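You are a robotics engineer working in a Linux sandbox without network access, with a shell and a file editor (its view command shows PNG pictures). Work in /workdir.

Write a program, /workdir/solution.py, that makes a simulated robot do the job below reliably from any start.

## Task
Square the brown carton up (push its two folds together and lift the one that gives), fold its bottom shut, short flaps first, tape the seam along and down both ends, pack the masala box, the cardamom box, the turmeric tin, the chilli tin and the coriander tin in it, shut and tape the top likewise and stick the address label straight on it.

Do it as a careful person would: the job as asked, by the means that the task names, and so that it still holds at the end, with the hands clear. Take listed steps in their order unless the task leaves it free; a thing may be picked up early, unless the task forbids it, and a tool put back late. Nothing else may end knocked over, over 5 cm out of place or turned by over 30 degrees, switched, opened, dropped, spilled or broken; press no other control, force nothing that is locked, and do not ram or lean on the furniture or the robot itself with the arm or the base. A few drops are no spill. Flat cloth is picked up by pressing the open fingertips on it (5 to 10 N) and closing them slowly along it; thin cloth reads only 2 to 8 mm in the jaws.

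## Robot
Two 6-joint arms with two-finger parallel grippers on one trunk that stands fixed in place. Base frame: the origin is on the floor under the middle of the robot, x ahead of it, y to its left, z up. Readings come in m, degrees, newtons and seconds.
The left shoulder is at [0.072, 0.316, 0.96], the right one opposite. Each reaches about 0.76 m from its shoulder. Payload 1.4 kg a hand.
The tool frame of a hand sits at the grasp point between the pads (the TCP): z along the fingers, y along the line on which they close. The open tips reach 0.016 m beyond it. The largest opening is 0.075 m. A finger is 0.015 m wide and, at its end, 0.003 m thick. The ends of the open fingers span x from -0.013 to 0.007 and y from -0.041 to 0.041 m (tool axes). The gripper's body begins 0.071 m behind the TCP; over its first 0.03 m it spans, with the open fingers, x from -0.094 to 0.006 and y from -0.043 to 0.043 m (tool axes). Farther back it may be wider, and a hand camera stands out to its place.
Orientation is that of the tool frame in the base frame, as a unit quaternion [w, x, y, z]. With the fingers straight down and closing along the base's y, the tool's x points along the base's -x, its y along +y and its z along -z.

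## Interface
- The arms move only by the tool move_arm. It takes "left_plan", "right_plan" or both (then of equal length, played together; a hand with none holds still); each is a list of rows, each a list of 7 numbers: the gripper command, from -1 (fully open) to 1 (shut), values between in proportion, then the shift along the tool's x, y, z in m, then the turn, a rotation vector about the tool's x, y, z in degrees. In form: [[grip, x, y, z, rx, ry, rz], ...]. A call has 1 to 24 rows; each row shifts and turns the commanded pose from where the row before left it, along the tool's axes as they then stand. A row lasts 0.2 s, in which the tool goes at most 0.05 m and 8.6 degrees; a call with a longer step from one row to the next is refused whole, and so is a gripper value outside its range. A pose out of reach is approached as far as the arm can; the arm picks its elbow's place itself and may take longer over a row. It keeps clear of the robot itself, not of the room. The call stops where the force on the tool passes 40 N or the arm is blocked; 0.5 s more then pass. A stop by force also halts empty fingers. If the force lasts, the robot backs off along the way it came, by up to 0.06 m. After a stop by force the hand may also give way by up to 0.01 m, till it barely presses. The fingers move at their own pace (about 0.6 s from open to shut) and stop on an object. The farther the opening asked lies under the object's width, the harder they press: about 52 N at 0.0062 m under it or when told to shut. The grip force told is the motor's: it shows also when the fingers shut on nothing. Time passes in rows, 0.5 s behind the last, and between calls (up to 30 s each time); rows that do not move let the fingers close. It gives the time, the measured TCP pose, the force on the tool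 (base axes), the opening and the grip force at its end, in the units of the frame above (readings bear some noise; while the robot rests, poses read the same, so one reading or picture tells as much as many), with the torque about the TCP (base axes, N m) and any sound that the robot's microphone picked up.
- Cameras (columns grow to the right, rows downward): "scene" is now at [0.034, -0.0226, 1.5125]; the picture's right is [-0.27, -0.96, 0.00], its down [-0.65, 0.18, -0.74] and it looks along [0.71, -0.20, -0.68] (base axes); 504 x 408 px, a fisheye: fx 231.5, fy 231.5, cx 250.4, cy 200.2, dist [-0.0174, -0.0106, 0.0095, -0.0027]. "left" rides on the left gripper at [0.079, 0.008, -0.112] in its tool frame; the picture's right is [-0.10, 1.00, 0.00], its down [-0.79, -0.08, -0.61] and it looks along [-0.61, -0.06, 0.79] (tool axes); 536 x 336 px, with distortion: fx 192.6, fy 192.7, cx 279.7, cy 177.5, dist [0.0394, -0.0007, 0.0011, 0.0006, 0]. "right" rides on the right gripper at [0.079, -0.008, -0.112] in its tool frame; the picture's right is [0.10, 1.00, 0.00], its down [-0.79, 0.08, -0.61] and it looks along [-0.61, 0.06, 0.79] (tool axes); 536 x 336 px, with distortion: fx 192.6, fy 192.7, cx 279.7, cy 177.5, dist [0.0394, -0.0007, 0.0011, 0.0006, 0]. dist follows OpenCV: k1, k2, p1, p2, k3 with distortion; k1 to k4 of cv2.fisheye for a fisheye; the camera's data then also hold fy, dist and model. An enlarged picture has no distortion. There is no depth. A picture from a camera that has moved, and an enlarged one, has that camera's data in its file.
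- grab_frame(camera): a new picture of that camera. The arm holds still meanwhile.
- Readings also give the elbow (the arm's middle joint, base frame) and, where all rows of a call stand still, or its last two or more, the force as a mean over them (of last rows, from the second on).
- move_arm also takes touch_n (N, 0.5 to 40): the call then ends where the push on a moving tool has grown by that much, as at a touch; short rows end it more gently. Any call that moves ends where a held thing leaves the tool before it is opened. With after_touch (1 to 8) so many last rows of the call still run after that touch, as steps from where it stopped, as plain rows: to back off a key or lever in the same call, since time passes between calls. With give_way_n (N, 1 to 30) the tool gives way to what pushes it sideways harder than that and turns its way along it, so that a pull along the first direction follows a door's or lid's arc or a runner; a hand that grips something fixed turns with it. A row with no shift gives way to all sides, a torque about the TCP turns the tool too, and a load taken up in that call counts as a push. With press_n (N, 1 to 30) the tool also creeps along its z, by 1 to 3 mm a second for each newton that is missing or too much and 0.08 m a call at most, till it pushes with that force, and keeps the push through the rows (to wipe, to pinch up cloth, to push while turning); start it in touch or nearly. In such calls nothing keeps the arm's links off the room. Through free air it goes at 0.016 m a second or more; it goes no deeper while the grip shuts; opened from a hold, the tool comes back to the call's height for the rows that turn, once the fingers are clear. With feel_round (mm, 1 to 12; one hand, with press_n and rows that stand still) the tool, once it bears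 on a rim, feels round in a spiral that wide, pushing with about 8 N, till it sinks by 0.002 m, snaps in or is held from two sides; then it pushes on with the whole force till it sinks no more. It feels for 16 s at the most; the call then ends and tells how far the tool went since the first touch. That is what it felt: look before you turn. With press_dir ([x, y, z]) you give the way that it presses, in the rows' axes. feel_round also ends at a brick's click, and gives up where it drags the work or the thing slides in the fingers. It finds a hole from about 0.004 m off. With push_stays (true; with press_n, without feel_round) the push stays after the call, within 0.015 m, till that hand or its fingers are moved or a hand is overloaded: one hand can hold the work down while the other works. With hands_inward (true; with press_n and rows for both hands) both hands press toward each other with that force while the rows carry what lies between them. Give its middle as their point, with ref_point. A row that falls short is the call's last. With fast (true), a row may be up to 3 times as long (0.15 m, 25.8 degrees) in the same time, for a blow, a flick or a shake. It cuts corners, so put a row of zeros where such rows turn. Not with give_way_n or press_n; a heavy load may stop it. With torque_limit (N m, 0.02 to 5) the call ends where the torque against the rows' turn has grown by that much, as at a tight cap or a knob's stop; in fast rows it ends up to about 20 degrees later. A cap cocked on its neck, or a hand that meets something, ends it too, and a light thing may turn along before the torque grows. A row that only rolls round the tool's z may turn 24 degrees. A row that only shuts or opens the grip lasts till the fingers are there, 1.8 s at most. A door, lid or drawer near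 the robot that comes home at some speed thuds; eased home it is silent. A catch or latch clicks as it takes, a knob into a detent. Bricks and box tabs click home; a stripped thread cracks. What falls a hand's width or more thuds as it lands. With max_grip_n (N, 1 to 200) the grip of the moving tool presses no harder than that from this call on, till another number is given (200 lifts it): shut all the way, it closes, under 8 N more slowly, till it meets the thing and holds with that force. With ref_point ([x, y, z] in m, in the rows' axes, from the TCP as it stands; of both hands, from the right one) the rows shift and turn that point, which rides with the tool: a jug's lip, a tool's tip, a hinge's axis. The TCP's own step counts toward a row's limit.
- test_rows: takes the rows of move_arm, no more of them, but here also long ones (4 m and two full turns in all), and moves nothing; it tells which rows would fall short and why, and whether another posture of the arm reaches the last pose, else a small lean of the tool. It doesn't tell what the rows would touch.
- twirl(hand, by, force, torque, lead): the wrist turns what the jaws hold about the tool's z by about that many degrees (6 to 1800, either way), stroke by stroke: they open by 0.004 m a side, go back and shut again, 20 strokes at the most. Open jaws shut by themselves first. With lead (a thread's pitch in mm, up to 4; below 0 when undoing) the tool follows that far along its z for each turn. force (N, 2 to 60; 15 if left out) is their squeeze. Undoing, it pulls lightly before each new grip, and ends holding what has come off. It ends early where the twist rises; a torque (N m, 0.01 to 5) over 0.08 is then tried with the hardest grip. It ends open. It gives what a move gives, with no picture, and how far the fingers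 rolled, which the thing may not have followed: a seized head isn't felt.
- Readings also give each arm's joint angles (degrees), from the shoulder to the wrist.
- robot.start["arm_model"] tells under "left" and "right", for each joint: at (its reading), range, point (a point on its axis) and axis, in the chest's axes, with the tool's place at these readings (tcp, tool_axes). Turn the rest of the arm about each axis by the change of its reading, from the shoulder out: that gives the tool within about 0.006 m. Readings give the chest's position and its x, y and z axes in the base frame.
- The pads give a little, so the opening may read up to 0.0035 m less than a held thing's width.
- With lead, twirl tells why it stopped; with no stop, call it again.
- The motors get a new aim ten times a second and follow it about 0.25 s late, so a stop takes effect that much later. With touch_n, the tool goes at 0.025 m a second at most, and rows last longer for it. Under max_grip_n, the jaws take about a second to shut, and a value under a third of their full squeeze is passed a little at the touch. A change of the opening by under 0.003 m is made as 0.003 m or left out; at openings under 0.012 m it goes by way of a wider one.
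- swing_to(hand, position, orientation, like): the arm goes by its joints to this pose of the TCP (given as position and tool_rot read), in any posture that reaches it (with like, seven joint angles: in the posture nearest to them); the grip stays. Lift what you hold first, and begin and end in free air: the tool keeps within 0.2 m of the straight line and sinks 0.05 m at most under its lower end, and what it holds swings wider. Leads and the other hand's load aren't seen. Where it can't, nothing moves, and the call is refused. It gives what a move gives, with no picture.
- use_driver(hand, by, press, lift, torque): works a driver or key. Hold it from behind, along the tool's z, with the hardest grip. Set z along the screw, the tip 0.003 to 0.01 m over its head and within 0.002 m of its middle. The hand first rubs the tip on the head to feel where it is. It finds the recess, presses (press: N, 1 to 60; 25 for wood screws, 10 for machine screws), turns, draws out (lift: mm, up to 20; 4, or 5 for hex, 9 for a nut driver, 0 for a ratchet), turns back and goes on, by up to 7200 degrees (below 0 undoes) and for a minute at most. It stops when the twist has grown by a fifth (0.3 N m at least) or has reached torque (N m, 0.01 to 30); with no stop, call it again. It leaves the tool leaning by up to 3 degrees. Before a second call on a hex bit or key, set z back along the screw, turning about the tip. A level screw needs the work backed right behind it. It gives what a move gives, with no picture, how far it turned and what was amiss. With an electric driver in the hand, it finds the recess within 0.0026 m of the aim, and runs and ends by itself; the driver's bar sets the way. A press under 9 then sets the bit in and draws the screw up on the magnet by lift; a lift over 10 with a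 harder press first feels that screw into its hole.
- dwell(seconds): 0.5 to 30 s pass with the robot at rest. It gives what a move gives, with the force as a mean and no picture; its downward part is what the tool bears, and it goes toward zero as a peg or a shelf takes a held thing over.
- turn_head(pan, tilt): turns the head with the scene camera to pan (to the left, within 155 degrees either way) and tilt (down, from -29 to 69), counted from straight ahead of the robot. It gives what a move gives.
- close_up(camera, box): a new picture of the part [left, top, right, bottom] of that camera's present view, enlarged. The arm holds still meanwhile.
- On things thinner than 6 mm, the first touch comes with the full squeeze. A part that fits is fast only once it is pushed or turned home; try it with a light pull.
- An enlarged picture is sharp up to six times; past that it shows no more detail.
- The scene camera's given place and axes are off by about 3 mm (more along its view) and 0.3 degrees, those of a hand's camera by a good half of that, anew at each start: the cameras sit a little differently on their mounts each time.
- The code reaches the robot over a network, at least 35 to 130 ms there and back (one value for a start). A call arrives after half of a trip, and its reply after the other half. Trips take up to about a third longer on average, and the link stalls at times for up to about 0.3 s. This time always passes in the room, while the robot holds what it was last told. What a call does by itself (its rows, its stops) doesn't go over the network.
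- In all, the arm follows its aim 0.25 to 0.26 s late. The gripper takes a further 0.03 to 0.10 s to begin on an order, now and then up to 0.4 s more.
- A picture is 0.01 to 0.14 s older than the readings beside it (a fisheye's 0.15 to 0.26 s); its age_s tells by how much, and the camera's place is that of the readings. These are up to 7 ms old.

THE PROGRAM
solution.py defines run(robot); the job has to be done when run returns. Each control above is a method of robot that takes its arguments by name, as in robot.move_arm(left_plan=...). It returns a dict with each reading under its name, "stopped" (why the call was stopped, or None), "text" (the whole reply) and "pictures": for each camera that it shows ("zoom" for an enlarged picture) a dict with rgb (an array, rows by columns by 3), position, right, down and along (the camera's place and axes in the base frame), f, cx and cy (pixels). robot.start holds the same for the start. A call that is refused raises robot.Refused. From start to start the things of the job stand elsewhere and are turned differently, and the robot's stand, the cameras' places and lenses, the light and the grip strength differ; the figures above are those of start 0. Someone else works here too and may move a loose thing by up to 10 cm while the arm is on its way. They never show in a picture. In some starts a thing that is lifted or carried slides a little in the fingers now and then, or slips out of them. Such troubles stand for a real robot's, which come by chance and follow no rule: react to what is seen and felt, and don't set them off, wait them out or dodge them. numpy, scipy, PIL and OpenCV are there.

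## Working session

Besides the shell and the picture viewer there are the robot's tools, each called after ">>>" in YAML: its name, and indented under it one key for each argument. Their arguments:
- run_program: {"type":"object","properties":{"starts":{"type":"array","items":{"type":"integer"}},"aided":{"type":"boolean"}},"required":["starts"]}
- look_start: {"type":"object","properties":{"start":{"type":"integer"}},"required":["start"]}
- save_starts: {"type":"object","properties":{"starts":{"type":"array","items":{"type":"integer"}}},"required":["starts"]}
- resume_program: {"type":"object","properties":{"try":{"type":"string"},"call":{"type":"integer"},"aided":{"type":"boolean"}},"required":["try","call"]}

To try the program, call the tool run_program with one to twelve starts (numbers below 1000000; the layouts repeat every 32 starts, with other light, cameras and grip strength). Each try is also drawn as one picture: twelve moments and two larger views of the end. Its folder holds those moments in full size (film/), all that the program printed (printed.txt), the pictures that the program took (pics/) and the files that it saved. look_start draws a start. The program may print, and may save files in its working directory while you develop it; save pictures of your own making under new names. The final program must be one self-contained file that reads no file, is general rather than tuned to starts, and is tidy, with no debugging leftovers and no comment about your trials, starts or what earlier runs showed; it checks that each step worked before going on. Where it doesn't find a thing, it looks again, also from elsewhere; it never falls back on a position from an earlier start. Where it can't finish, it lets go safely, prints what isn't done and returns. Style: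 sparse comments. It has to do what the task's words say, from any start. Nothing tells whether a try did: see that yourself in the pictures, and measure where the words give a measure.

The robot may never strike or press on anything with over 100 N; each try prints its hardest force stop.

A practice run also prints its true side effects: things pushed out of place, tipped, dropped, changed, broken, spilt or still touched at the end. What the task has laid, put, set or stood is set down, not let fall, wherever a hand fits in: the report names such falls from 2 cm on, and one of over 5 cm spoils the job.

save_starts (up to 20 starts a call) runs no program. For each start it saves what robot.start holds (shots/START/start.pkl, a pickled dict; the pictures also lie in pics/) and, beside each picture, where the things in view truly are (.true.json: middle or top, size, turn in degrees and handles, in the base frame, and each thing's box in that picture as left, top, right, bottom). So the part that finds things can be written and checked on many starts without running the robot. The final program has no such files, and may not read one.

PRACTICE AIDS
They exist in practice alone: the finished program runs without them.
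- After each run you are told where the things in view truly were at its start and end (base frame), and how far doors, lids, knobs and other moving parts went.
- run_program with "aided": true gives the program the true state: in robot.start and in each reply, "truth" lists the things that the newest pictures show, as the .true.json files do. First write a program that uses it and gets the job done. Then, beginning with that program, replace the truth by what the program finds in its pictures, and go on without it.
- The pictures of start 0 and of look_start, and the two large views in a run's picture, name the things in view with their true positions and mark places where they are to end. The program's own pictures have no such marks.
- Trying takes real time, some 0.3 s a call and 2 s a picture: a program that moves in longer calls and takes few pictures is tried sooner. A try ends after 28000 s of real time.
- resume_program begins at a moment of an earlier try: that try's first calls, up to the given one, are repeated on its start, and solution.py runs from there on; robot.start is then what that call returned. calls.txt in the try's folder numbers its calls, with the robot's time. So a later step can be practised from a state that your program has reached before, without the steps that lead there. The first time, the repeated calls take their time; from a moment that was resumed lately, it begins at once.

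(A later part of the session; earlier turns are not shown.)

```bash
cd /workdir/dev; cat see.py
```

```text
LENGTH, WIDTH, HEIGHT, FLAP = 0.22, 0.15, 0.101, 0.076
BLUE = vec(86, 103, 117)
PACKET, TIN = vec(0.085, 0.048, 0.036), vec(0.054, 0.054, 0.041)
GOODS = {'masala box': (PACKET, 13, 29, 0.47), 'cardamom box': (PACKET, 155, 192, 0.37), 'turmeric tin': (TIN, 39, 56, 0.56),
         'chilli tin': (TIN, -14, 12, 0.48), 'coriander tin': (TIN, 66, 125, 0.3)}
LABEL = vec(0.114, 0.076, 0.0)
LABEL_Z = TABLE + 0.075
CORNERS = np.array([[i, j, k] for i in (-0.5, 0.5) for j in (-0.5, 0.5) for k in (-0.5, 0.5)])
RING = np.array([[np.cos(a) / 2, np.sin(a) / 2, k] for a in np.linspace(0, 2 * np.pi, 20, endpoint=False) for k in (-0.5, 0.5)])


def placed(parts, pose, z=TABLE):
    """Point sets of a thing's convex parts, taken from its own frame to the pose x, y, yaw."""
    return [p @ yawed(pose[2]).T + (pose[0], pose[1], z) for p in parts]


class Picture(View):
    """A view whose colours are balanced on the table's blue."""

    def __init__(self, pic, blue=None, mount=np.zeros(6)):
        super().__init__(pic)
        self.o, self.R = self.o + mount[:3], Rot.from_rotvec(mount[3:]).as_matrix() @ self.R
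        self.blue = self.table_colour() if blue is None else blue
        rgb = (cv2.GaussianBlur(self.rgb, (0, 0), 0.7) * (BLUE / self.blue)).astype(np.float32)
        self.hue, self.sat, self.val = cv2.split(cv2.cvtColor(rgb / 255, cv2.COLOR_RGB2HSV))
        r, g, b = cv2.split(np.log(rgb + 4))
        self.warm = r - b
        tint = np.log(BLUE + 4)
        off = np.hypot(r - b - tint[0] + tint[2], 1.5 * (g - b - tint[1] + tint[2]))
        self.table = (np.clip(1.9 - off / 0.11, 0, 1) * (self.val > 0.14)).astype(np.float32)
        self.free = np.ones(self.val.shape, np.float32)

    def cover(self, centres, radii):
        """Leaves out of all fits what these balls hide."""
        for c, r in zip(centres, radii):
            if (c - self.o) @ self.R[:, 2] > 0.02:
                rim = self.project(c + 2 * r * (RING[::2] * (1, 1, 0)) @ tool(c - self.o, self.R[:, 1]).T)
                cv2.fillConvexPoly(self.free, np.clip(rim, -5000, 5000).astype(np.int32), 0)

    def ignore(self, other, mask):
        """Leaves out of all fits what the mask marks in another picture from the same place."""
        h, w = self.free.shape
        uv = other.project(self.o + self.rays(np.stack(np.meshgrid(np.arange(0, w, 3), np.arange(0, h, 3)), -1) + 1))
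        self.free *= 1 - cv2.resize(cv2.remap(mask.astype(np.float32), uv.astype(np.float32), None, cv2.INTER_LINEAR), (w, h))
        return self

    def table_colour(self):
        h, w = self.rgb.shape[:2]
        u = self.project([(x, y, TABLE) for x in np.arange(0.33, 0.86, 0.01) for y in np.arange(-0.58, 0.62, 0.01)
                          if (vec(x, y, TABLE) - self.o) @ self.R[:, 2] > 0.05]).astype(int)
        u = u[(u >= 0).all(1) & (u < (w, h)).all(1)]
        seen = cv2.blur(self.rgb, (3, 3))[u[:, 1], u[:, 0]] + 1.0
        seen = seen[seen[:, 1] > 0.7 * np.median(seen[:, 1])]
        cold = seen[:, 2] / seen[:, 0]
        return np.median(seen[cold > 0.9 * np.percentile(cold, 80)], 0)

    def coloured(self, low, high, sat):
        return ((self.hue - low) % 360 < high - low) & (self.sat > sat) & (self.val > 0.13)

    def card(self):
        """Speaks for cardboard (1) or for bare table (-1) at each pixel."""
        return (np.clip(self.warm / 0.12 - 1, 0, 1) * self.coloured(18, 65, 0.1) - self.table).astype(np.float32)

    def mask(self, parts):
        mask = np.zeros(self.rgb.shape[:2], np.uint8)
        for part in parts:
            cv2.fillConvexPoly(mask, cv2.convexHull(np.clip(self.project(part) * 16, -1e5, 1e5).astype(np.int32)), 1, shift=4)
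        return mask

    def total(self, score, parts):
        mask = self.mask(parts)
        return cv2.mean(score, mask)[0] * cv2.countNonZero(mask)

    def share(self, score, parts):
        return cv2.mean(score.astype(np.float32), self.mask(parts) & (self.free > 0))[0]

    def fit(self, score, shape, guesses, steps, rounds=5, keep=1):
        """The parameters whose outline takes in the most score, sought from the best few guesses."""
        score = score.astype(np.float32) * self.free
        moves = np.diag(steps)[np.array(steps) > 0]
        moves = [*moves, *(0.7 * (a + s * b) for i, a in enumerate(moves[:4]) for b in moves[:i] for s in (-1, 1))]

        def climb(best, x, size):
            for _ in range(12):
                before = best
                for d in (s * size * m for m in moves for s in (-1, 1)):
                    if (g := self.total(score, shape(x + d))) > best:
                        best, x = g, x + d
                if best == before:
                    break
            return best, x

        found = [(self.total(score, shape(g)), np.array(g, float)) for g in guesses]
        for k in range(rounds):
            found = [climb(*f, 0.5 ** k) for f in sorted(found, key=lambda f: -f[0])[:1 if k else keep]]
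        return found[0][1]

    def blobs(self, mask, z, join=5):
        """Area in square metres and place of each patch of the mask, if it lies level at height z; the largest first."""
        grown = cv2.dilate(mask.astype(np.uint8), np.ones((join, join), np.uint8))
        count, index = cv2.connectedComponents(grown)
        found = []
        for k in np.flatnonzero(np.bincount(index[mask], minlength=count) > 12):
            uv = np.argwhere((index == k) & mask)[:, ::-1]
            p = self.on_plane(uv.mean(0), z)
            if self.rays(uv.mean(0))[2] < 0:
                d = p - self.o
                found.append((len(uv) * (d @ self.R[:, 2]) ** 3 / self.K[0, 0] ** 2 / -d[2], p))
        return sorted(found, key=lambda k: -k[0])


PLATE = (0.156, -0.0745, 0.412, -0.409, 0.89)


def find_mount(pic):
    """The head camera's error in place and turn, from the edges of the robot's own base plate."""
    front, back, left, right, z = PLATE
    marks = [((x, y, z), d) for x, d in ((front, X), (back, -X)) for y in np.linspace(-0.39, 0.39, 36) if x > 0 or abs(y) > 0.12]
    marks += [((x, y, z), d) for y, d in ((left, Y), (right, -Y)) for x in np.linspace(-0.066, 0.148, 28)]
    at, out = (np.array(m) for m in zip(*(m for m in marks if pic.free[tuple(pic.project(m[0]).astype(int)[::-1])])))
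    k = np.arange(-0.022, 0.0221, 0.0005)
    uv = pic.project(at[:, None] + k[:, None] * out[:, None]).astype(np.float32)
    line = cv2.remap(pic.rgb.astype(np.float32).sum(2), uv, None, cv2.INTER_LINEAR)
    rise = np.clip(line[:, 12:] - line[:, :-12], 0.01, None) ** 4
    rays = at + out * (rise @ k[6:-6] / rise.sum(1))[:, None] - pic.o

    def misses(m):
        d, o = Rot.from_rotvec(m[3:]).apply(rays), pic.o + m[:3]
        off = ((o + d * (z - o[2]) / d[:, 2:] - at) * out).sum(1) / 0.0008
        return np.r_[np.sign(off) * np.sqrt(np.log1p(off ** 2)), m / (0.003, 0.003, 0.004, 0.004, 0.004, 0.004)]

    return least_squares(misses, np.zeros(6), x_scale=0.003).x


def find_table(pic):
    """The table's front edge, its right and left ends, and the foot of the card that stands on it."""
    xs, ys = np.arange(0.1, 1.2, 0.004), np.arange(-1.0, 1.0, 0.004)
    uv = pic.project(np.stack([*np.meshgrid(xs, ys, indexing='ij'), np.full((len(xs), len(ys)), TABLE)], -1))
    top = cv2.remap((pic.table * (pic.val > 0.25)).astype(np.float32), uv.astype(np.float32), None, cv2.INTER_LINEAR) > 0.5
    index = cv2.connectedComponents(cv2.morphologyEx(top.astype(np.uint8), cv2.MORPH_OPEN, np.ones((3, 3), np.uint8)))[1]
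    top = index == np.bincount(index[index > 0]).argmax()
    front, back = xs[top.sum(1) > 70][[0, -1]]
    right, left = ys[top.sum(0) > 50][[0, -1]]
    seen_to = (top * xs[:, None]).max(0)
    hidden = (seen_to < back - 0.08) & (ys > right + 0.1) & (ys < left - 0.1)
    if hidden.sum() < 20:
        return front + 0.005, right, left, (back, 0.0, 0.01)
    foot = np.percentile(seen_to[hidden], 40)
    return front + 0.005, right, left, (foot, *ys[hidden & (seen_to < foot + 0.045)][[0, -1]])


def goods_shape(name, pose, base=TABLE):
    size = GOODS[name][0]
    return placed([(RING if size is TIN else CORNERS) * size], pose, base + size[2] / 2)


def goods_colour(pic, name):
    """Where its colour shows, where that cannot be shaded cardboard, and what speaks for or against it at each pixel."""
    own = pic.coloured(*GOODS[name][1:])
    sure = own & ~(pic.coloured(24, 39, 0) & (pic.sat < 0.66))
    return own, sure, np.where(own, 1.3 + 0.7 * sure, 0.7 * (pic.val > 0.3) - 1.4 * pic.table - 1.2 * pic.coloured(29, 48, 0.3) * (pic.sat < 0.62))


def find_goods(pic, name, where):
    """Pose of a packet or tin that stands on the table at a place that where accepts."""
    (own, _, score), packet = goods_colour(pic, name), GOODS[name][0] is PACKET
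    found = []
    for area, p in [k for k in pic.blobs(own, TABLE + 0.025, 9) if 0.0002 < k[0] < 0.009 and where(k[1])][:4]:
        guesses = [(*p[:2], a) for a in (range(0, 180, 15) if packet else [0])]
        pose = pic.fit(score, lambda x: goods_shape(name, x), guesses, (0.008, 0.008, 10 * packet))
        found.append((pic.share(score, goods_shape(name, pose)), pose))
    fits, pose = max(found, key=lambda k: k[0], default=(0, None))
    return pose if fits > 0.45 else None


def find_goods_near(pic, name, pose, base=TABLE):
    """How far it is from where it should be, across the line of sight, and how far it is turned."""
    score = goods_colour(pic, name)[2]
    across = tool(lifted(pose, base + 0.02) - pic.o, pic.R[:, 0])[:, :2]

    def shape(x):
        return [goods_shape(name, pose + (0, 0, x[2]), base)[0] + across @ x[:2]]

    x = pic.fit(score, shape, [(a, b, 0) for a in (-0.015, 0, 0.015) for b in (-0.015, 0, 0.015)], (0.006, 0.006, 6 * (GOODS[name][0] is PACKET)), 4)
    if DEBUG: print(name, x.round(3), round(pic.share(score, shape(x)), 2))  #D
    return (across @ x[:2], x[2]) if pic.share(score, shape(x)) > 0.45 else None


def find_held(pic, name, near, base):
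    score = goods_colour(pic, name)[2]
    guesses = [near + (x, y, 0) for x in (-0.012, 0, 0.012) for y in (-0.012, 0, 0.012)]
    pose = pic.fit(score, lambda x: goods_shape(name, x, base), guesses, (0.005, 0.005, 0), 3)
    return pose if pic.share(score, goods_shape(name, pose, base)) > 0.45 else None


def find_packed(pic, name, box, rim):
    """Pose of a thing in the open carton, of which only a part may show."""
    (_, sure, score), packet = goods_colour(pic, name), GOODS[name][0] is PACKET
    mouth = pic.mask(placed([CORNERS * (LENGTH - 0.006, WIDTH - 0.006, 0)], box, rim))
    blobs = [p for area, p in pic.blobs(sure & (mouth > 0), TABLE + 0.04, 3) if area > 0.0003]
    if blobs:
        guesses = [(*(p[:2] + (x, y)), box[2] + a) for p in blobs[:3] for x in (-0.02, 0) for y in (-0.015, 0.015) for a in (0, 45, 90, 135)[:1 + 3 * packet]]
        return pic.fit(np.minimum(score, 2 * sure + 0.3) * mouth, lambda x: goods_shape(name, x, TABLE + 0.007), guesses, (0.008, 0.008, 8 * packet), 4, 2)


DEBUG = False  #D
GUN_RED = [RING * (0.071, 0.071, 0.002) + (0.037, 0.0085, 0.056), CORNERS * (0.124, 0.022, 0.021) + (-0.0897, -0.0178, 0.029)]
GUN_ROLL = [RING * (0.11, 0.11, 0.048) + (0.037, 0.0085, 0.029)]


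def find_gun(pic, where, guesses=None):
    red, roll = pic.coloured(-14, 14, 0.5), pic.coloured(20, 48, 0.58)
    score = red - 0.5 * pic.table - 0.5 * roll
    guesses = guesses or [(*(p - yawed(a) @ part.mean(0))[:2], a) for area, p in pic.blobs(red, TABLE + 0.05)[:4] if area > 0.001 and where(p)
                          for part in GUN_RED for a in range(0, 360, 8)]
    if guesses:
        pose = pic.fit(score, lambda x: placed(GUN_RED, x), guesses, (0.008, 0.008, 4))
        if pic.share(score, placed(GUN_RED, pose)) > 0.4:
            return pose


def gun_red(pic):
    return pic.coloured(-16, 14, 0.45) & (pic.free > 0)


def find_grip(pic, p, R, grip):
    """The hand's new grip on the gun, whose handle has slid or tipped between the pads."""
    score = np.where(gun_red(pic), 1, -1.0 * (pic.val > 0.16))

    def slid(x):
        return grip[0] + (x[0], 0, x[1]), rot(Y, x[2]) @ grip[1]

    def shape(x):
        at, Q = slid(x)
        return [p + (part - at) @ Q @ R.T for part in GUN_RED]

    x = pic.fit(score, shape, [(d, 0, a) for d in np.arange(-0.1, 0.03, 0.02) for a in range(-40, 41, 10)], (0.006, 0.003, 3), 4, 3)
    print('grip', (1000 * x[:2]).round(), x[2].round(1))  #D
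    return slid(x)


def find_label(pic, where):
    """Pose of the label on its feeder; the yaw points from its free end into the feeder."""
    white = (pic.val > 0.5) & (pic.sat < 0.2)
    dark = (pic.val < 0.32) & (pic.sat < 0.3)
    score = cv2.morphologyEx(white.astype(np.uint8), cv2.MORPH_CLOSE, np.ones((5, 5), np.uint8)) * 1.5 - 0.5
    guesses = [(*p[:2], a) for area, p in pic.blobs(white, LABEL_Z) if 0.003 < area < 0.012 and where(p) for a in range(0, 180, 10)]
    if guesses:
        pose = pic.fit(score, lambda x: placed([CORNERS * LABEL], x, LABEL_Z), guesses, (0.006, 0.006, 4))
        if pic.share(score, placed([CORNERS * LABEL], pose, LABEL_Z)) > 0.5:
            ends = [pic.share(dark, placed([CORNERS * (0.02, 0.1, 0) + s * 0.072 * X], pose, LABEL_Z)) for s in (1, -1)]
            return vec(*pose[:2], wrap(pose[2] + 180 * (ends[1] > ends[0] + 0.2 or pose[2] > 90 and ends[0] < ends[1] + 0.2)))


FLAT = [CORNERS * (HEIGHT + 2 * FLAP, LENGTH + WIDTH - 0.002, 0.004) + 0.006 * Z]


def find_flat(pic, where):
    """Pose of the flat carton; with yaw 0 the fold that lifts is on the right."""
    score = pic.card() - 1.5 * pic.coloured(0, 60, 0.62)
    guesses = [(*p[:2], a) for area, p in pic.blobs(score > 0.5, TABLE) if area > 0.03 and where(p) for a in range(-90, 90, 10)]
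    if guesses:
        pose = pic.fit(score, lambda x: placed(FLAT, x), guesses, (0.016, 0.016, 5), 6)
        slots = [min(pic.share(pic.val, placed([CORNERS * (0.05, 0.003, 0) + (x, y, 0.01)], pose)) for y in s * np.arange(0.023, 0.048, 0.002))
                 for s in (1, -1) for x in (-0.09, 0.09)]
        if pic.share(score, placed(FLAT, pose)) > 0.4:
            return vec(*pose[:2], wrap(pose[2] + 180 * (sum(slots[2:]) < 0.85 * sum(slots[:2]))))


def tube_shape(pose):
    """The carton on its long wall, with the short walls raised by pose[3]; x, y and yaw are those that it had when flat."""
    s, c = sincos(pose[3])
    ends = ((LENGTH + WIDTH) / 2, (WIDTH - LENGTH) / 2)
    return placed([np.array([(x, y - up * WIDTH * c + 0.0015 * np.sign(y), up * (WIDTH * s + 0.004))
                             for x in (-HEIGHT / 2 - FLAP, HEIGHT / 2 + FLAP) for y in ends for up in (0, 1)])], pose)


def carton_places(pic, score, z, near):
    return [p for area, p in pic.blobs(score * pic.free > 0.5, z)[:2] if area > 0.01 and np.linalg.norm(p[:2] - near[:2]) < 0.3]


def find_tube(pic, near):
    score = pic.card() - 1.5 * pic.coloured(0, 60, 0.62)
    places = [near, *(p + d * Y for p in carton_places(pic, score, TABLE + 0.05, near) for d in (-0.06, -0.03, 0))]
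    guesses = [(*p[:2], near[2] + turn, a) for p in places for turn in (-10, 0, 10) for a in range(2, 100, 14)]
    pose = pic.fit(score, lambda x: tube_shape((*x[:3], min(x[3], 100))), guesses, (0.012, 0.012, 4, 6))
    return pose if pic.share(score, tube_shape(pose)) > 0.5 else None


def box_shape(pose, rim):
    """The standing carton: x, y, yaw, its shear, and how far the flaps lean in (short left and right, long far and near)."""
    long, short = (LENGTH / 2 + 0.002) * X, yawed(-pose[3]) @ Y * -(WIDTH / 2 + 0.002)
    parts = [] if rim > TABLE + 0.15 else [np.array([i * long + j * short for i in (-1, 1) for j in (-1, 1)])]
    for angle, middle, half in zip(pose[4:], (long, -long, short, -short), (short, -short, -long, long)):
        s, c = sincos(min(angle, 90))
        lean, top = FLAP * (c * Z - s * unit(np.cross(Z, half))), (rim - TABLE) * Z
        parts.append(np.array([middle + k * half + h for k in (-1, 1) for h in (0 * Z, top)]))
        parts.append(np.array([middle + k * half + top + h for k in (-0.98, 0.98) for h in (0 * Z, lean)]))
    return placed(parts, pose)


def carton_score(pic):
    return (2 * np.clip(pic.card(), 0, 1) - np.clip(pic.val / 0.15 - 0.6, 0, 1) - 2 * pic.coloured(-20, 18, 0.5)).astype(np.float32)


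def upended_shape(pose):
    """The carton on its end, open toward the robot."""
    return placed([CORNERS * (FLAP + HEIGHT, WIDTH + 0.004, LENGTH + 0.004)], pose, TABLE + LENGTH / 2)


def find_upended(pic, near):
    score = carton_score(pic)
    guesses = [(*p[:2], near[2] + turn) for p in (near, *carton_places(pic, score, TABLE + 0.15, near)) for turn in range(-40, 41, 10)]
    pose = pic.fit(score, upended_shape, guesses, (0.012, 0.012, 5))
    return pose if pic.share(score, upended_shape(pose)) > 0.5 else None


def find_box(pic, near, rim, flaps, span=45):
    score = carton_score(pic)
    loose = max(flaps[:2]) < 55 and rim > TABLE + 0.15
    places = [near, *carton_places(pic, score, (rim + TABLE) / 2 + 0.02, near)]
    guesses = [(*p[:2], near[2] + turn, shear, *flaps) for p in places for turn in range(-span, span + 1, 15) for shear in (0, -30, 30)[:1 + 2 * loose]]
    pose = pic.fit(score, lambda x: box_shape(x, rim), guesses, (0.012, 0.012, 5, 6 * loose, 0, 0, 0, 0), 3, 1 + span // 15)
    guesses = [pose] + [(*pose[:6], a, b) for a in (0, 25, 50) for b in (0, 25, 50) if min(flaps[:2]) > 60 > max(flaps[2:])]
    pose = pic.fit(score, lambda x: box_shape(x, rim), guesses, (0.004, 0.004, 2, 2 * loose, *(10 * (a < 60) for a in flaps)), 4, 3)
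    pose[2] = near[2] + wrap(pose[2] - near[2], 180)
    return pose if pic.share(score, box_shape(pose, rim)) > 0.5 else None


def flaps_raised(pic, pose, rim):
    """How much cardboard shows where each long flap would stick out, if it had sprung back."""
    shut, far, near = (pic.mask(box_shape((*pose, 0, 90, 90, *flaps), rim)) for flaps in ((90, 90), (47, 90), (90, 47)))
    around = (cv2.dilate(shut, np.ones((7, 7), np.uint8)) == 0) * pic.free
    return [(np.clip(pic.card(), 0, 1) * around * up).sum() / ((around * up).sum() + 20) for up in (far, near)]


def tape_along(pic, pose, rim):
    """How much richer in colour the seam is than the flaps beside it, at seven places."""
    def colour(s, w):
        return pic.share(pic.sat, placed([CORNERS * (0.02, 0.016, 0) + (s, w, 0.003)], pose, rim))

    return np.array([colour(s, 0) - (colour(s, 0.055) + colour(s, -0.055)) / 2 for s in np.linspace(-0.098, 0.098, 7)])


def evenly_lit(pic, parts):
    dark, bright = np.percentile(pic.val[pic.mask(parts) > 0], (20, 90))
    return dark > 0.8 * bright


def find_label_near(pic, near):
    """Middle of the label at close range, where its size tells how far off it is."""
    score = 2.0 * cv2.morphologyEx(((pic.val > 0.45) & (pic.sat < 0.2)).astype(np.uint8), cv2.MORPH_CLOSE, np.ones((9, 9), np.uint8)) - 1
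    middle = lifted(near, LABEL_Z)

    def shape(x):
        return [placed([CORNERS * LABEL], x, LABEL_Z)[0] + x[3] * unit(middle - pic.o)]

    x = pic.fit(score, shape, [(*near, 0)], (0.006, 0.006, 4, 0.01))
    if pic.share(score, shape(x)) > 0.75 and abs(wrap(x[2] - near[2])) < 12:
        return shape(x)[0].mean(0)


def label_shape(edge, yaw, slope, droop):
    """The label leads off from the middle of its held edge at that slope, and bends down by droop."""
    s, c = sincos(slope + droop * (1 - np.linspace(0.93, 0.07, 7) ** 3))
    spine = np.vstack([np.zeros(3), np.cumsum(np.c_[c, 0 * c, -s], 0) * LABEL[0] / 7])
    return placed([np.array([p + k * LABEL[1] * Y for p in pair for k in (-0.5, 0.5)]) for pair in zip(spine, spine[1:])], (*edge[:2], yaw), edge[2])


def paper(pic):
    """Speaks for the printed label or for the carton at each pixel."""
    white = cv2.morphologyEx(((pic.val > 0.42) & (pic.sat < 0.24) & (pic.table < 0.1)).astype(np.uint8), cv2.MORPH_CLOSE, np.ones((7, 7), np.uint8))
    return np.where(white, 1, -np.abs(pic.card()))


def find_held_label(pic, edge, yaw):
    """The middle of the held edge, and the yaw."""
    score = paper(pic)

    def shape(x):
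        return label_shape(edge + (*x[:2], 0), yaw + x[2], *x[3:])

    x = pic.fit(score, shape, [(a, b, 0, 24, 30) for a in (-0.012, 0, 0.012) for b in (-0.012, 0, 0.012)], (0.004, 0.004, 3, 6, 8))
    print('held label', x.round(3), pic.share(score, shape(x)))  #D
    return vec(*(edge[:2] + x[:2]), yaw + x[2]) if pic.share(score, shape(x)) > 0.5 else None


def find_stuck_label(pic, near, z):
    score = paper(pic)
    guesses = [near + (x, y, a) for x in (-0.03, 0, 0.03) for y in (-0.03, 0, 0.03) for a in (-15, 0, 15)]
    pose = pic.fit(score, lambda x: placed([CORNERS * LABEL], x, z), guesses, (0.008, 0.008, 4))
    return pose, pic.share(score, placed([CORNERS * LABEL], pose, z))
```

```bash
cd /workdir/dev; sed -n 1,400p job.py
```

```text
class Failed(Exception):
    pass


BENCH = (0.435, 0.015, 151.5)


class Box:
    """The standing carton: t runs along the seam to the robot's left, n across it away from the robot."""

    def __init__(self, x, y, yaw, rim):
        self.c, self.yaw = vec(x, y, rim), yaw
        self.t = yawed(yaw) @ X
        self.n = np.cross(self.t, Z)

    def at(self, s=0.0, w=0.0, h=0.0):
        return self.c + s * self.t + w * self.n + h * Z

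    def local(self, p):
        return (p - self.c) @ np.column_stack([self.t, self.n, Z])

    def block(self, above, around=0.0):
        high = self.c[2] + above - TABLE
        return [(self.at(h=above - high / 2), yawed(self.yaw), vec(LENGTH + around, WIDTH + around, high))]


def slab(pose, size, shift=(0, 0, 0)):
    """The block of a thing that stands on the table."""
    return vec(*pose[:2], TABLE + size[2] / 2) + yawed(pose[2]) @ shift, yawed(pose[2]), np.array(size)


def goods_blocks(name, pose):
    size = GOODS[name][0]
    return [slab(pose, size)] if size is PACKET else [slab((*pose[:2], a), size * (0.92, 0.4, 1)) for a in (0, 45, 90, 135)]


def fingertip(arm, tip, R, push=None):
    """Waypoint that puts the shut fingers' tip there, pushing with that force."""
    p = tip - 0.016 * R[:, 2]
    return (*((p, R) if push is None else arm.loaded(p, R, (push, tip))), 1)


class Bench(Body):
    """Knows where things are on the table."""

    def __init__(self, robot):
        super().__init__(robot)
        self.goods = {}
        self.gun = self.label = self.flat = None

    def rest(self, *arms):
        for a in arms or (self.L, self.R):
            p = vec(0.0, 0.54 if a is self.L else -0.44, 0.96)
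            if np.linalg.norm(a.p - p) > 0.04:
                self.travel({a: (p, down(105 * a.side))})

    def get_clear(self, a):
        a.resync()
        ways = (Z,) if len(a.load) else (Z - a.R[:, 2], Z)
        places = np.array([a.p] + [a.p + d * way for d in (0.04, 0.08, 0.12) for way in ways])
        leant = np.array([a.leant(p, a.R) for p in places])
        k = np.argmax(np.minimum(self.room(a, a.chain.ik(places, leant)[0], a.gap), 0.02))
        if k:
            self.go(a, places[k], leant[k], step=0.02, strict=False)

    def set_down_here(self, a):
        a.resync()
        with suppress(Upset):
            self.go(a, lifted(a.p, TABLE + 0.02), step=0.005, touch_n=12)
        a.let_go()
        self.go(a, grip=opening(a.gap + 0.025))
        self.get_clear(a)

    def back_off(self):
        """Takes the hands clear; what they carry goes back where it came from."""
        arms = sorted((self.L, self.R), key=lambda a: len(a.load))
        for a in arms:
            a.resync()
        self.move({a: [(None, None, a.grip if len(a.load) else min(a.grip, opening(a.gap + 0.025)))] for a in arms}, strict=False)
        for a in arms:
            for _ in range(3):
                with suppress(Upset):
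                    self.get_clear(a)
                    if a.put_back:
                        a.put_back()
                    if not len(a.load):
                        self.rest(a)
                    break
            if a.put_back:
                self.set_down_here(a)

    def persist(self, step, *args, review=lambda: False):
        """Repeats a step that is upset, unless the review then finds it done."""
        for left in (3, 2, 1, 0):
            try:
                return step(*args)
            except Upset as trouble:
                print('UPSET', step.__name__, args[:1], trouble)  #D
                self.back_off()
                if review():
                    return None
                if not left:
                    raise Failed(str(trouble))

    def attempt(self, step, *args):
        """Runs a step whose outcome is then looked at."""
        try:
            step(*args)
            self.rest()
        except Upset as trouble:
            print('UPSET', getattr(step, 'func', step).__name__, trouble)  #D
            self.back_off()

    def until(self, done, failure, step, *args, tries=5):
        for _ in range(tries):
            self.attempt(step, *args)
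            if done():
                return
            print('AGAIN', failure)  #D
        raise Failed(failure)

    def without_arms(self, pic, spare=0.008):
        for a in (self.L, self.R):
            centres, radii = a.balls(a.q, a.gap, loaded=False)
            pic.cover(centres[0], radii + spare)
        return pic

    def look(self, at, half=80):
        """An enlarged picture from the head."""
        u = np.clip(self.whole.project(at), half, np.array(self.whole.rgb.shape[1::-1]) - half)
        reply = self.robot.close_up(camera='scene', box=[float(v) for v in (*(u - half), *(u + half))])
        pic = self.without_arms(Picture(reply['pictures']['zoom'], self.whole.blue, self.mount))
        shot(self, pic, reply)  #D
        return pic

    def glance(self, arm, blue=None):
        reply = self.robot.grab_frame(camera=arm.name)
        pic = Picture(reply['pictures'][arm.name], blue)
        shot(self, pic, reply)  #D
        return pic

    def on_table(self, p):
        x, low, high = self.card
        return self.edge - 0.02 < p[0] < (x - 0.01 if low - 0.02 < p[1] < high + 0.02 else 0.85) and self.ends[0] < p[1] < self.ends[1]

    def survey(self):
        self.blocks['unseen'] = [slab((0.6, 0, 0), (0.8, 1.5, 0.09)), slab((0.8, 0, 0), (0.3, 0.6, 0.3)), slab((0.3, -0.72, 0), (1.5, 0.2, 1))]
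        self.take(self.robot.turn_head(pan=0, tilt=58))
        self.persist(self.rest)
        frame = self.robot.grab_frame(camera='scene')['pictures']['scene']
        self.mount = find_mount(self.without_arms(Picture(frame)))
        self.whole = Picture(frame, mount=self.mount)
        shot(self, self.whole)  #D
        self.edge, *self.ends, self.card = find_table(self.whole)
        x, low, high = self.card
        del self.blocks['unseen']
        self.blocks['card'] = [(vec(x, (low + high) / 2, TABLE) + rot(Y, 20) @ (0.06, 0, 0.15), rot(Y, 20), vec(0.12, high - low, 0.3))]
        upright = self.whole.mask([CORNERS * (0.08, high - low, 0.3) + (x + 0.05, (low + high) / 2, TABLE + 0.15)])
        self.drawings = cv2.dilate(upright & (self.whole.card() > 0.1), np.ones((3, 3), np.uint8))
        self.blocks['wall'] = [slab((0.3, self.ends[0] - 0.12, 0), (1.5, 0.2, 1))]
        print('table', round(self.edge, 3), np.round(self.ends, 3), np.round(self.card, 3), (1000 * self.mount).round(1))  #D
        self.see_goods(*GOODS)
        self.see_tools()
        self.see_flat()
        self.gun_home = self.gun

    def search(self, what, places, find):
        """Looks at one place after the other till find makes something of the picture."""
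        for at, half in places:
            self.picture = self.look(vec(*at, TABLE + 0.03), half)
            if (found := find(self.picture)) is not None:
                return found
            for a in (self.L, self.R):
                if not len(a.load) and self.room(a, a.q, a.gap)[0] > 0.01:
                    self.persist(self.rest, a)
        raise Failed(f'{what} is not to be seen')

    def note(self, name, pose):
        self.goods[name], self.blocks[name] = pose, goods_blocks(name, pose)

    def see_goods(self, *names):
        missing = list(names)

        def find(pic):
            for name in list(missing):
                if (pose := find_goods(pic, name, lambda p: self.on_table(p) and p[1] > -0.12)) is not None:
                    err(self, name, pose)  #D
                    self.note(name, pose)
                    missing.remove(name)
            return None if missing else True

        self.search('one of the goods', (((0.42, 0.33), 100), ((0.35, 0.5), 65), ((0.6, 0.3), 65), ((0.45, 0.05), 80)), find)

    def note_gun(self, pose):
        self.gun = pose
        self.blocks['gun'] = [slab(pose, (0.112, 0.112, 0.058), (0.037, 0.0085, 0)), slab(pose, (0.14, 0.026, 0.042), (-0.084, -0.0178, 0)),
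                              slab(pose, (0.08, 0.05, 0.058), (0.115, -0.038, 0))]

    def see_tools(self):
        def find(pic):
            gun, label = find_gun(pic, self.on_table), find_label(pic, lambda p: self.on_table(p) and p[1] < -0.1)
            if gun is not None and label is not None:
                err(self, 'red tape gun', gun), err(self, 'address label', label)  #D
                self.note_gun(gun)
                self.label = label
                self.blocks['feeder'] = [slab(label, (0.12, 0.118, 0.075), (0.026, 0, 0)), slab(label, (0.114, 0.076, 0.075))]
                return True

        self.search('the tape gun or the label', (((0.42, -0.35), 85), ((0.45, -0.35), 115)), find)

    def see_flat(self):
        self.flat = self.search('the flat carton', (((0.42, 0.04), 85), ((0.45, 0.04), 115)), lambda pic: find_flat(pic, self.on_table))
        self.tube = vec(*self.flat, 2)
        self.blocks['carton'] = [slab(self.flat, (0.253, 0.37, 0.012))]
        err(self, 'flat', self.flat)  #D


GRASP_Z = TABLE + 0.028


class Handler(Bench):
    """Picks up and sets down the packets and tins with the left hand."""

    def best_pose(self, p, R, cost, gap, ignore, clear=0.012):
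        """Index of the cheapest of these left-hand poses that is in reach, also from above, and has room."""
        L = self.L
        (q, margin), (above, margin_above) = L.chain.ik(p, R), L.chain.ik(p + 0.055 * Z, R)
        ok = np.flatnonzero(np.minimum(margin, margin_above) > 4)
        cost = cost + np.abs(q[:, 5]) * 0.6
        ok = ok[np.argsort(cost[ok])][:400]
        if len(ok):
            room = np.min([self.room(L, k[ok], gap, ignore=('table', 'carton', *ignore)) for k in (q, above)], axis=0)
            if room.max() > 0:
                return ok[np.argmin(cost[ok] + 300 * np.maximum(clear - room, 0) + 50 * (room < 0))]

    def grasp(self, name, pitches, rolls=(0,)):
        """Orientation in which to take it, and its turn against the hand; None if there is none."""
        pose = self.goods[name]
        p = vec(*pose[:2], GRASP_Z)
        if GOODS[name][0] is TIN:
            yaws = [(heading(p - self.L.chain.base) + a, 0) for a in range(-90, 91, 15)]
        else:
            yaws = [(pose[2] + k + a, abs(a) / 7) for k in (0, 180) for a in (0, -11, 11, -22, 22)]
        ways = [(yawed(y) @ rot(Y, -a) @ rot(X, r) @ down(), c + abs(a - pitches[0]) / 10 + abs(r) / 4, a)
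                for y, c in yaws for a in pitches for r in rolls]
        R, cost, pitch = (np.array(v) for v in zip(*ways))
        k = self.best_pose(np.tile(p, (len(R), 1)), R, cost, 0.075, (name,))
        return None if k is None else (R[k], pitch[k])

    def pick(self, name, way):
        L, pose = self.L, self.goods[name]
        aim, (R, pitch) = vec(*pose[:2], GRASP_Z), way
        self.travel({L: (aim + 0.055 * Z, R, -1)})
        self.settle(L, within=0.004)
        off, turned = find_goods_near(self.glance(L), name, pose) or (Z, 0)
        across = unit(R[:, 1] * (1, 1, 0))
        print('hover', name, pitch, round(1000 * off @ across), round(1000 * np.linalg.norm(off)), round(turned))  #D
        if abs(off @ across) > 0.02 or np.linalg.norm(off) > 0.03 or abs(turned) > 15 + pitch / 3:
            raise Upset(f'the {name} has been moved')
        aim = aim + across * (off @ across)
        self.go(L, aim, step=0.014, touch_n=24)
        self.go(L, grip=1, max_grip_n=25)
        st(self, 'grip', L)  #D
        if not 0.03 < L.gap < 0.068:
            raise Upset(f'the {name} was missed')
        del self.blocks[name]
        L.load, L.put_back = np.array([[x, 0, 0.004, 0.026] for x in (-0.02, 0.02)]), lambda: self.lay(name, pose, aim, R)
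        self.go(L, aim + 0.045 * Z, step=0.025)

    def put(self, p, gap=0.075):
        L = self.L
        self.go(L, p + 0.008 * Z, step=0.014)
        self.go(L, p - np.clip(L.p[2] - L.cp[2], -0.004, 0.008) * Z, step=0.008)
        st(self, 'put', L)  #D
        L.let_go()
        self.go(L, grip=opening(gap))

    def lay(self, name, pose, p, R):
        self.travel({self.L: (p + 0.045 * Z, R)})
        self.settle(self.L, within=0.004)
        self.put(p - 0.001 * Z)
        self.note(name, pose)
        self.go(self.L, p + 0.06 * Z)

    def set_aside(self, name, zones):
        """Moves it to a free place near the left arm that lies in none of the zones."""
        L = self.L
        old = self.goods[name]
        way = self.grasp(name, range(0, 60, 8), (0, -12, 12))
        if way is None:
            raise Failed(f'the {name} is out of reach')
        spots = np.array([(x, y, GRASP_Z) for x in np.arange(self.edge + 0.045, 0.6, 0.015) for y in np.arange(0.3, self.ends[1] - 0.05, 0.015)])
        size = 0.03 if GOODS[name][0] is TIN else 0.045
        spots = spots[np.min([outside(spots, *k) for k in zones], axis=0) > size + 0.012]
        spare = np.min([np.full(len(spots), 1.0)] + [outside(spots, *k) for n in self.goods if n != name for k in self.blocks[n]], axis=0) - size
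        reach = np.linalg.norm((spots - L.chain.base)[:, :2], axis=1)
        cost = 100 * np.maximum(0.04 - spare, 0) + 40 * np.maximum(reach - (0.44 if size < 0.04 else 0.5), 0) + 1e3 * (spare < 0.008)
        cost += 3 * np.linalg.norm(spots[:, :2] - old[:2], axis=1) + 40 * np.maximum(0.27 - reach, 0)
        ahead = heading(np.cross(way[0][:, 1], Z))
        ways = [(spots[k], yawed(y - ahead) @ way[0], cost[k], y) for k in np.argsort(cost)[:40]
                for y in heading(spots[k] - L.chain.base) + vec(0, -20, 20, -40, 40)]
        p, R, cost, yaw = (np.array(v) for v in zip(*ways))
        if (k := self.best_pose(p, R, cost, 0.075, (name,))) is None:
            raise Failed(f'there is no free place for the {name}')
        self.pick(name, way)
        self.lay(name, vec(*p[k, :2], yaw[k] * (size > 0.04)), p[k], R[k])

    def clear(self, zones):
        for _ in range(12):
            inside = [n for n, pose in self.goods.items() if min(outside(goods_shape(n, pose)[0], *k).min() for k in zones) < -0.004]
            if not inside:
                return
            try:
                self.set_aside(min(inside, key=lambda n: (self.grasp(n, range(0, 60, 8), (0, -12, 12)) is None, -self.goods[n][1])), zones)
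            except Upset as trouble:
                print('UPSET', trouble)  #D
                self.back_off()
                self.see_goods(*self.goods)
        raise Failed('the goods could not be moved out of the way')


BENCH_ZONE = slab((0.41, 0.035, 0), (0.42, 0.47, 0.2))


class Squarer(Handler):
    """Makes a standing tube of the flat carton."""

    def flat_goal(self):
        """Where the right hand has room at the fold."""
        x = max(0.385, self.edge + 0.08)
        for y in np.arange(0, 0.16, 0.01):
            q, _ = self.R.chain.ik(vec(x + 0.01, y - 0.21, TABLE + 0.018), rot(X, -4) @ down())
            if self.room(self.R, q, 0, ignore=('table', 'carton', *GOODS))[0] > 0.016:
                break
        return vec(x, y, 0)

    def flat_zones(self):
        goal = self.flat_goal()
        way = [self.flat + (goal - self.flat) * (min(2 * s, 1), min(2 * s, 1), s) for s in np.linspace(0, 1, 9)]
        return [BENCH_ZONE, slab(goal, (0.15, 0.16, 0.2), (0.04, 0.25, 0)), slab(goal, (0.29, 0.49, 0.2), (0, 0.025, 0)),
                *(slab(pose, (0.28, 0.4, 0.2)) for pose in way)]

    def slide_flat(self):
        """Draws the flat carton in front of the robot, under a fingertip of each hand."""
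        arms = (self.L, self.R)
        for _ in range(5):
            self.see_flat()
            off = self.flat_goal() - self.flat
            if -0.025 < off[0] < 0.015 and -0.025 < off[1] < 0.008 and abs(off[2]) < 6:
                return
            self.clear(self.flat_zones())
            by = np.clip(off[2], -42, 42)

            def tip(a, s):
                return lifted(self.flat + off * min(1.6 * s, 1), TABLE + 0.008) + yawed(by * (s - 0.5)) @ vec(-0.03, 0.095 * a.side, 0)

            def press(a, s, h=0.0, force=0.0, draw=0.0):
                push = draw * unit(tip(a, s) - tip(a, s - 0.5) + 1e-6) - force * Z
                return fingertip(a, tip(a, s) + h * Z, a.leant(tip(a, s) + 0.07 * Z, down()), push)

            self.travel({a: press(a, 0, 0.04) for a in arms})
            self.settle(*arms, within=0.004)
            deep = self.feel({a: press(a, 0) for a in arms}, -Z)
            self.move({a: [press(a, s, -deep[a], 7, 3.5) for s in np.linspace(0, 1, 6)[1:]] for a in arms}, step=0.016, rest=1)
            st(self, 'drawn')  #D
            self.move({a: [press(a, 1, -deep[a], 3), press(a, 1, 0.05)] for a in arms}, step=0.016)
            self.rest()
        raise Failed('the flat carton could not be drawn into reach')

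    def see_tube(self, near):
        self.tube = self.search('the carton', ((near[:2] + (0.02, 0.05), 85), (near[:2], 115)),
                                lambda pic: find_tube(pic.ignore(self.whole, self.drawings), near))
        s, c = sincos(self.tube[3])
        self.blocks['carton'] = [slab(self.tube, (0.253, LENGTH + WIDTH * abs(c), WIDTH * s + 0.005), (0, 0.075 - 0.075 * c, 0))]
        err(self, 'tube', self.tube)  #D

    def backstop(self, pose, force, off=0.0, h=0.0):
        """The left fingertip on the table at the fold that stays down."""
        F = yawed(pose[2])
        tip = vec(*pose[:2], self.floor + h) + F @ vec(0, 0.187 + off, 0)
        return fingertip(self.L, tip, F @ rot(X, -48) @ rot(Y, -5) @ down(), F @ vec(0, -force, -7 * (force > 0)))

    def lift_fold(self, tilt, squeeze):
        """Pushes the folds together and raises the right one."""
        L, R, pose = self.L, self.R, self.flat
        F = yawed(pose[2])
        fold, self.floor = vec(*pose[:2], TABLE) - 0.187 * F[:, 1], TABLE

        def push(force, inward, up, lean, onto=0.0):
            tip = fold + F @ vec(0, inward, up)
            return fingertip(R, tip, R.leant(tip + 0.016 * Z, F @ rot(X, lean) @ rot(Y, -5) @ down()), F @ vec(0, force, -onto))

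        def arc(angle, force):
            s, c = sincos(angle)
            return push(force, WIDTH * (1 - c), WIDTH * s - 0.004, 10)

        self.travel({L: self.backstop(pose, 0, 0.018, 0.03), R: push(0, -0.016, 0.04, 6)})
        self.settle(L, R)
```

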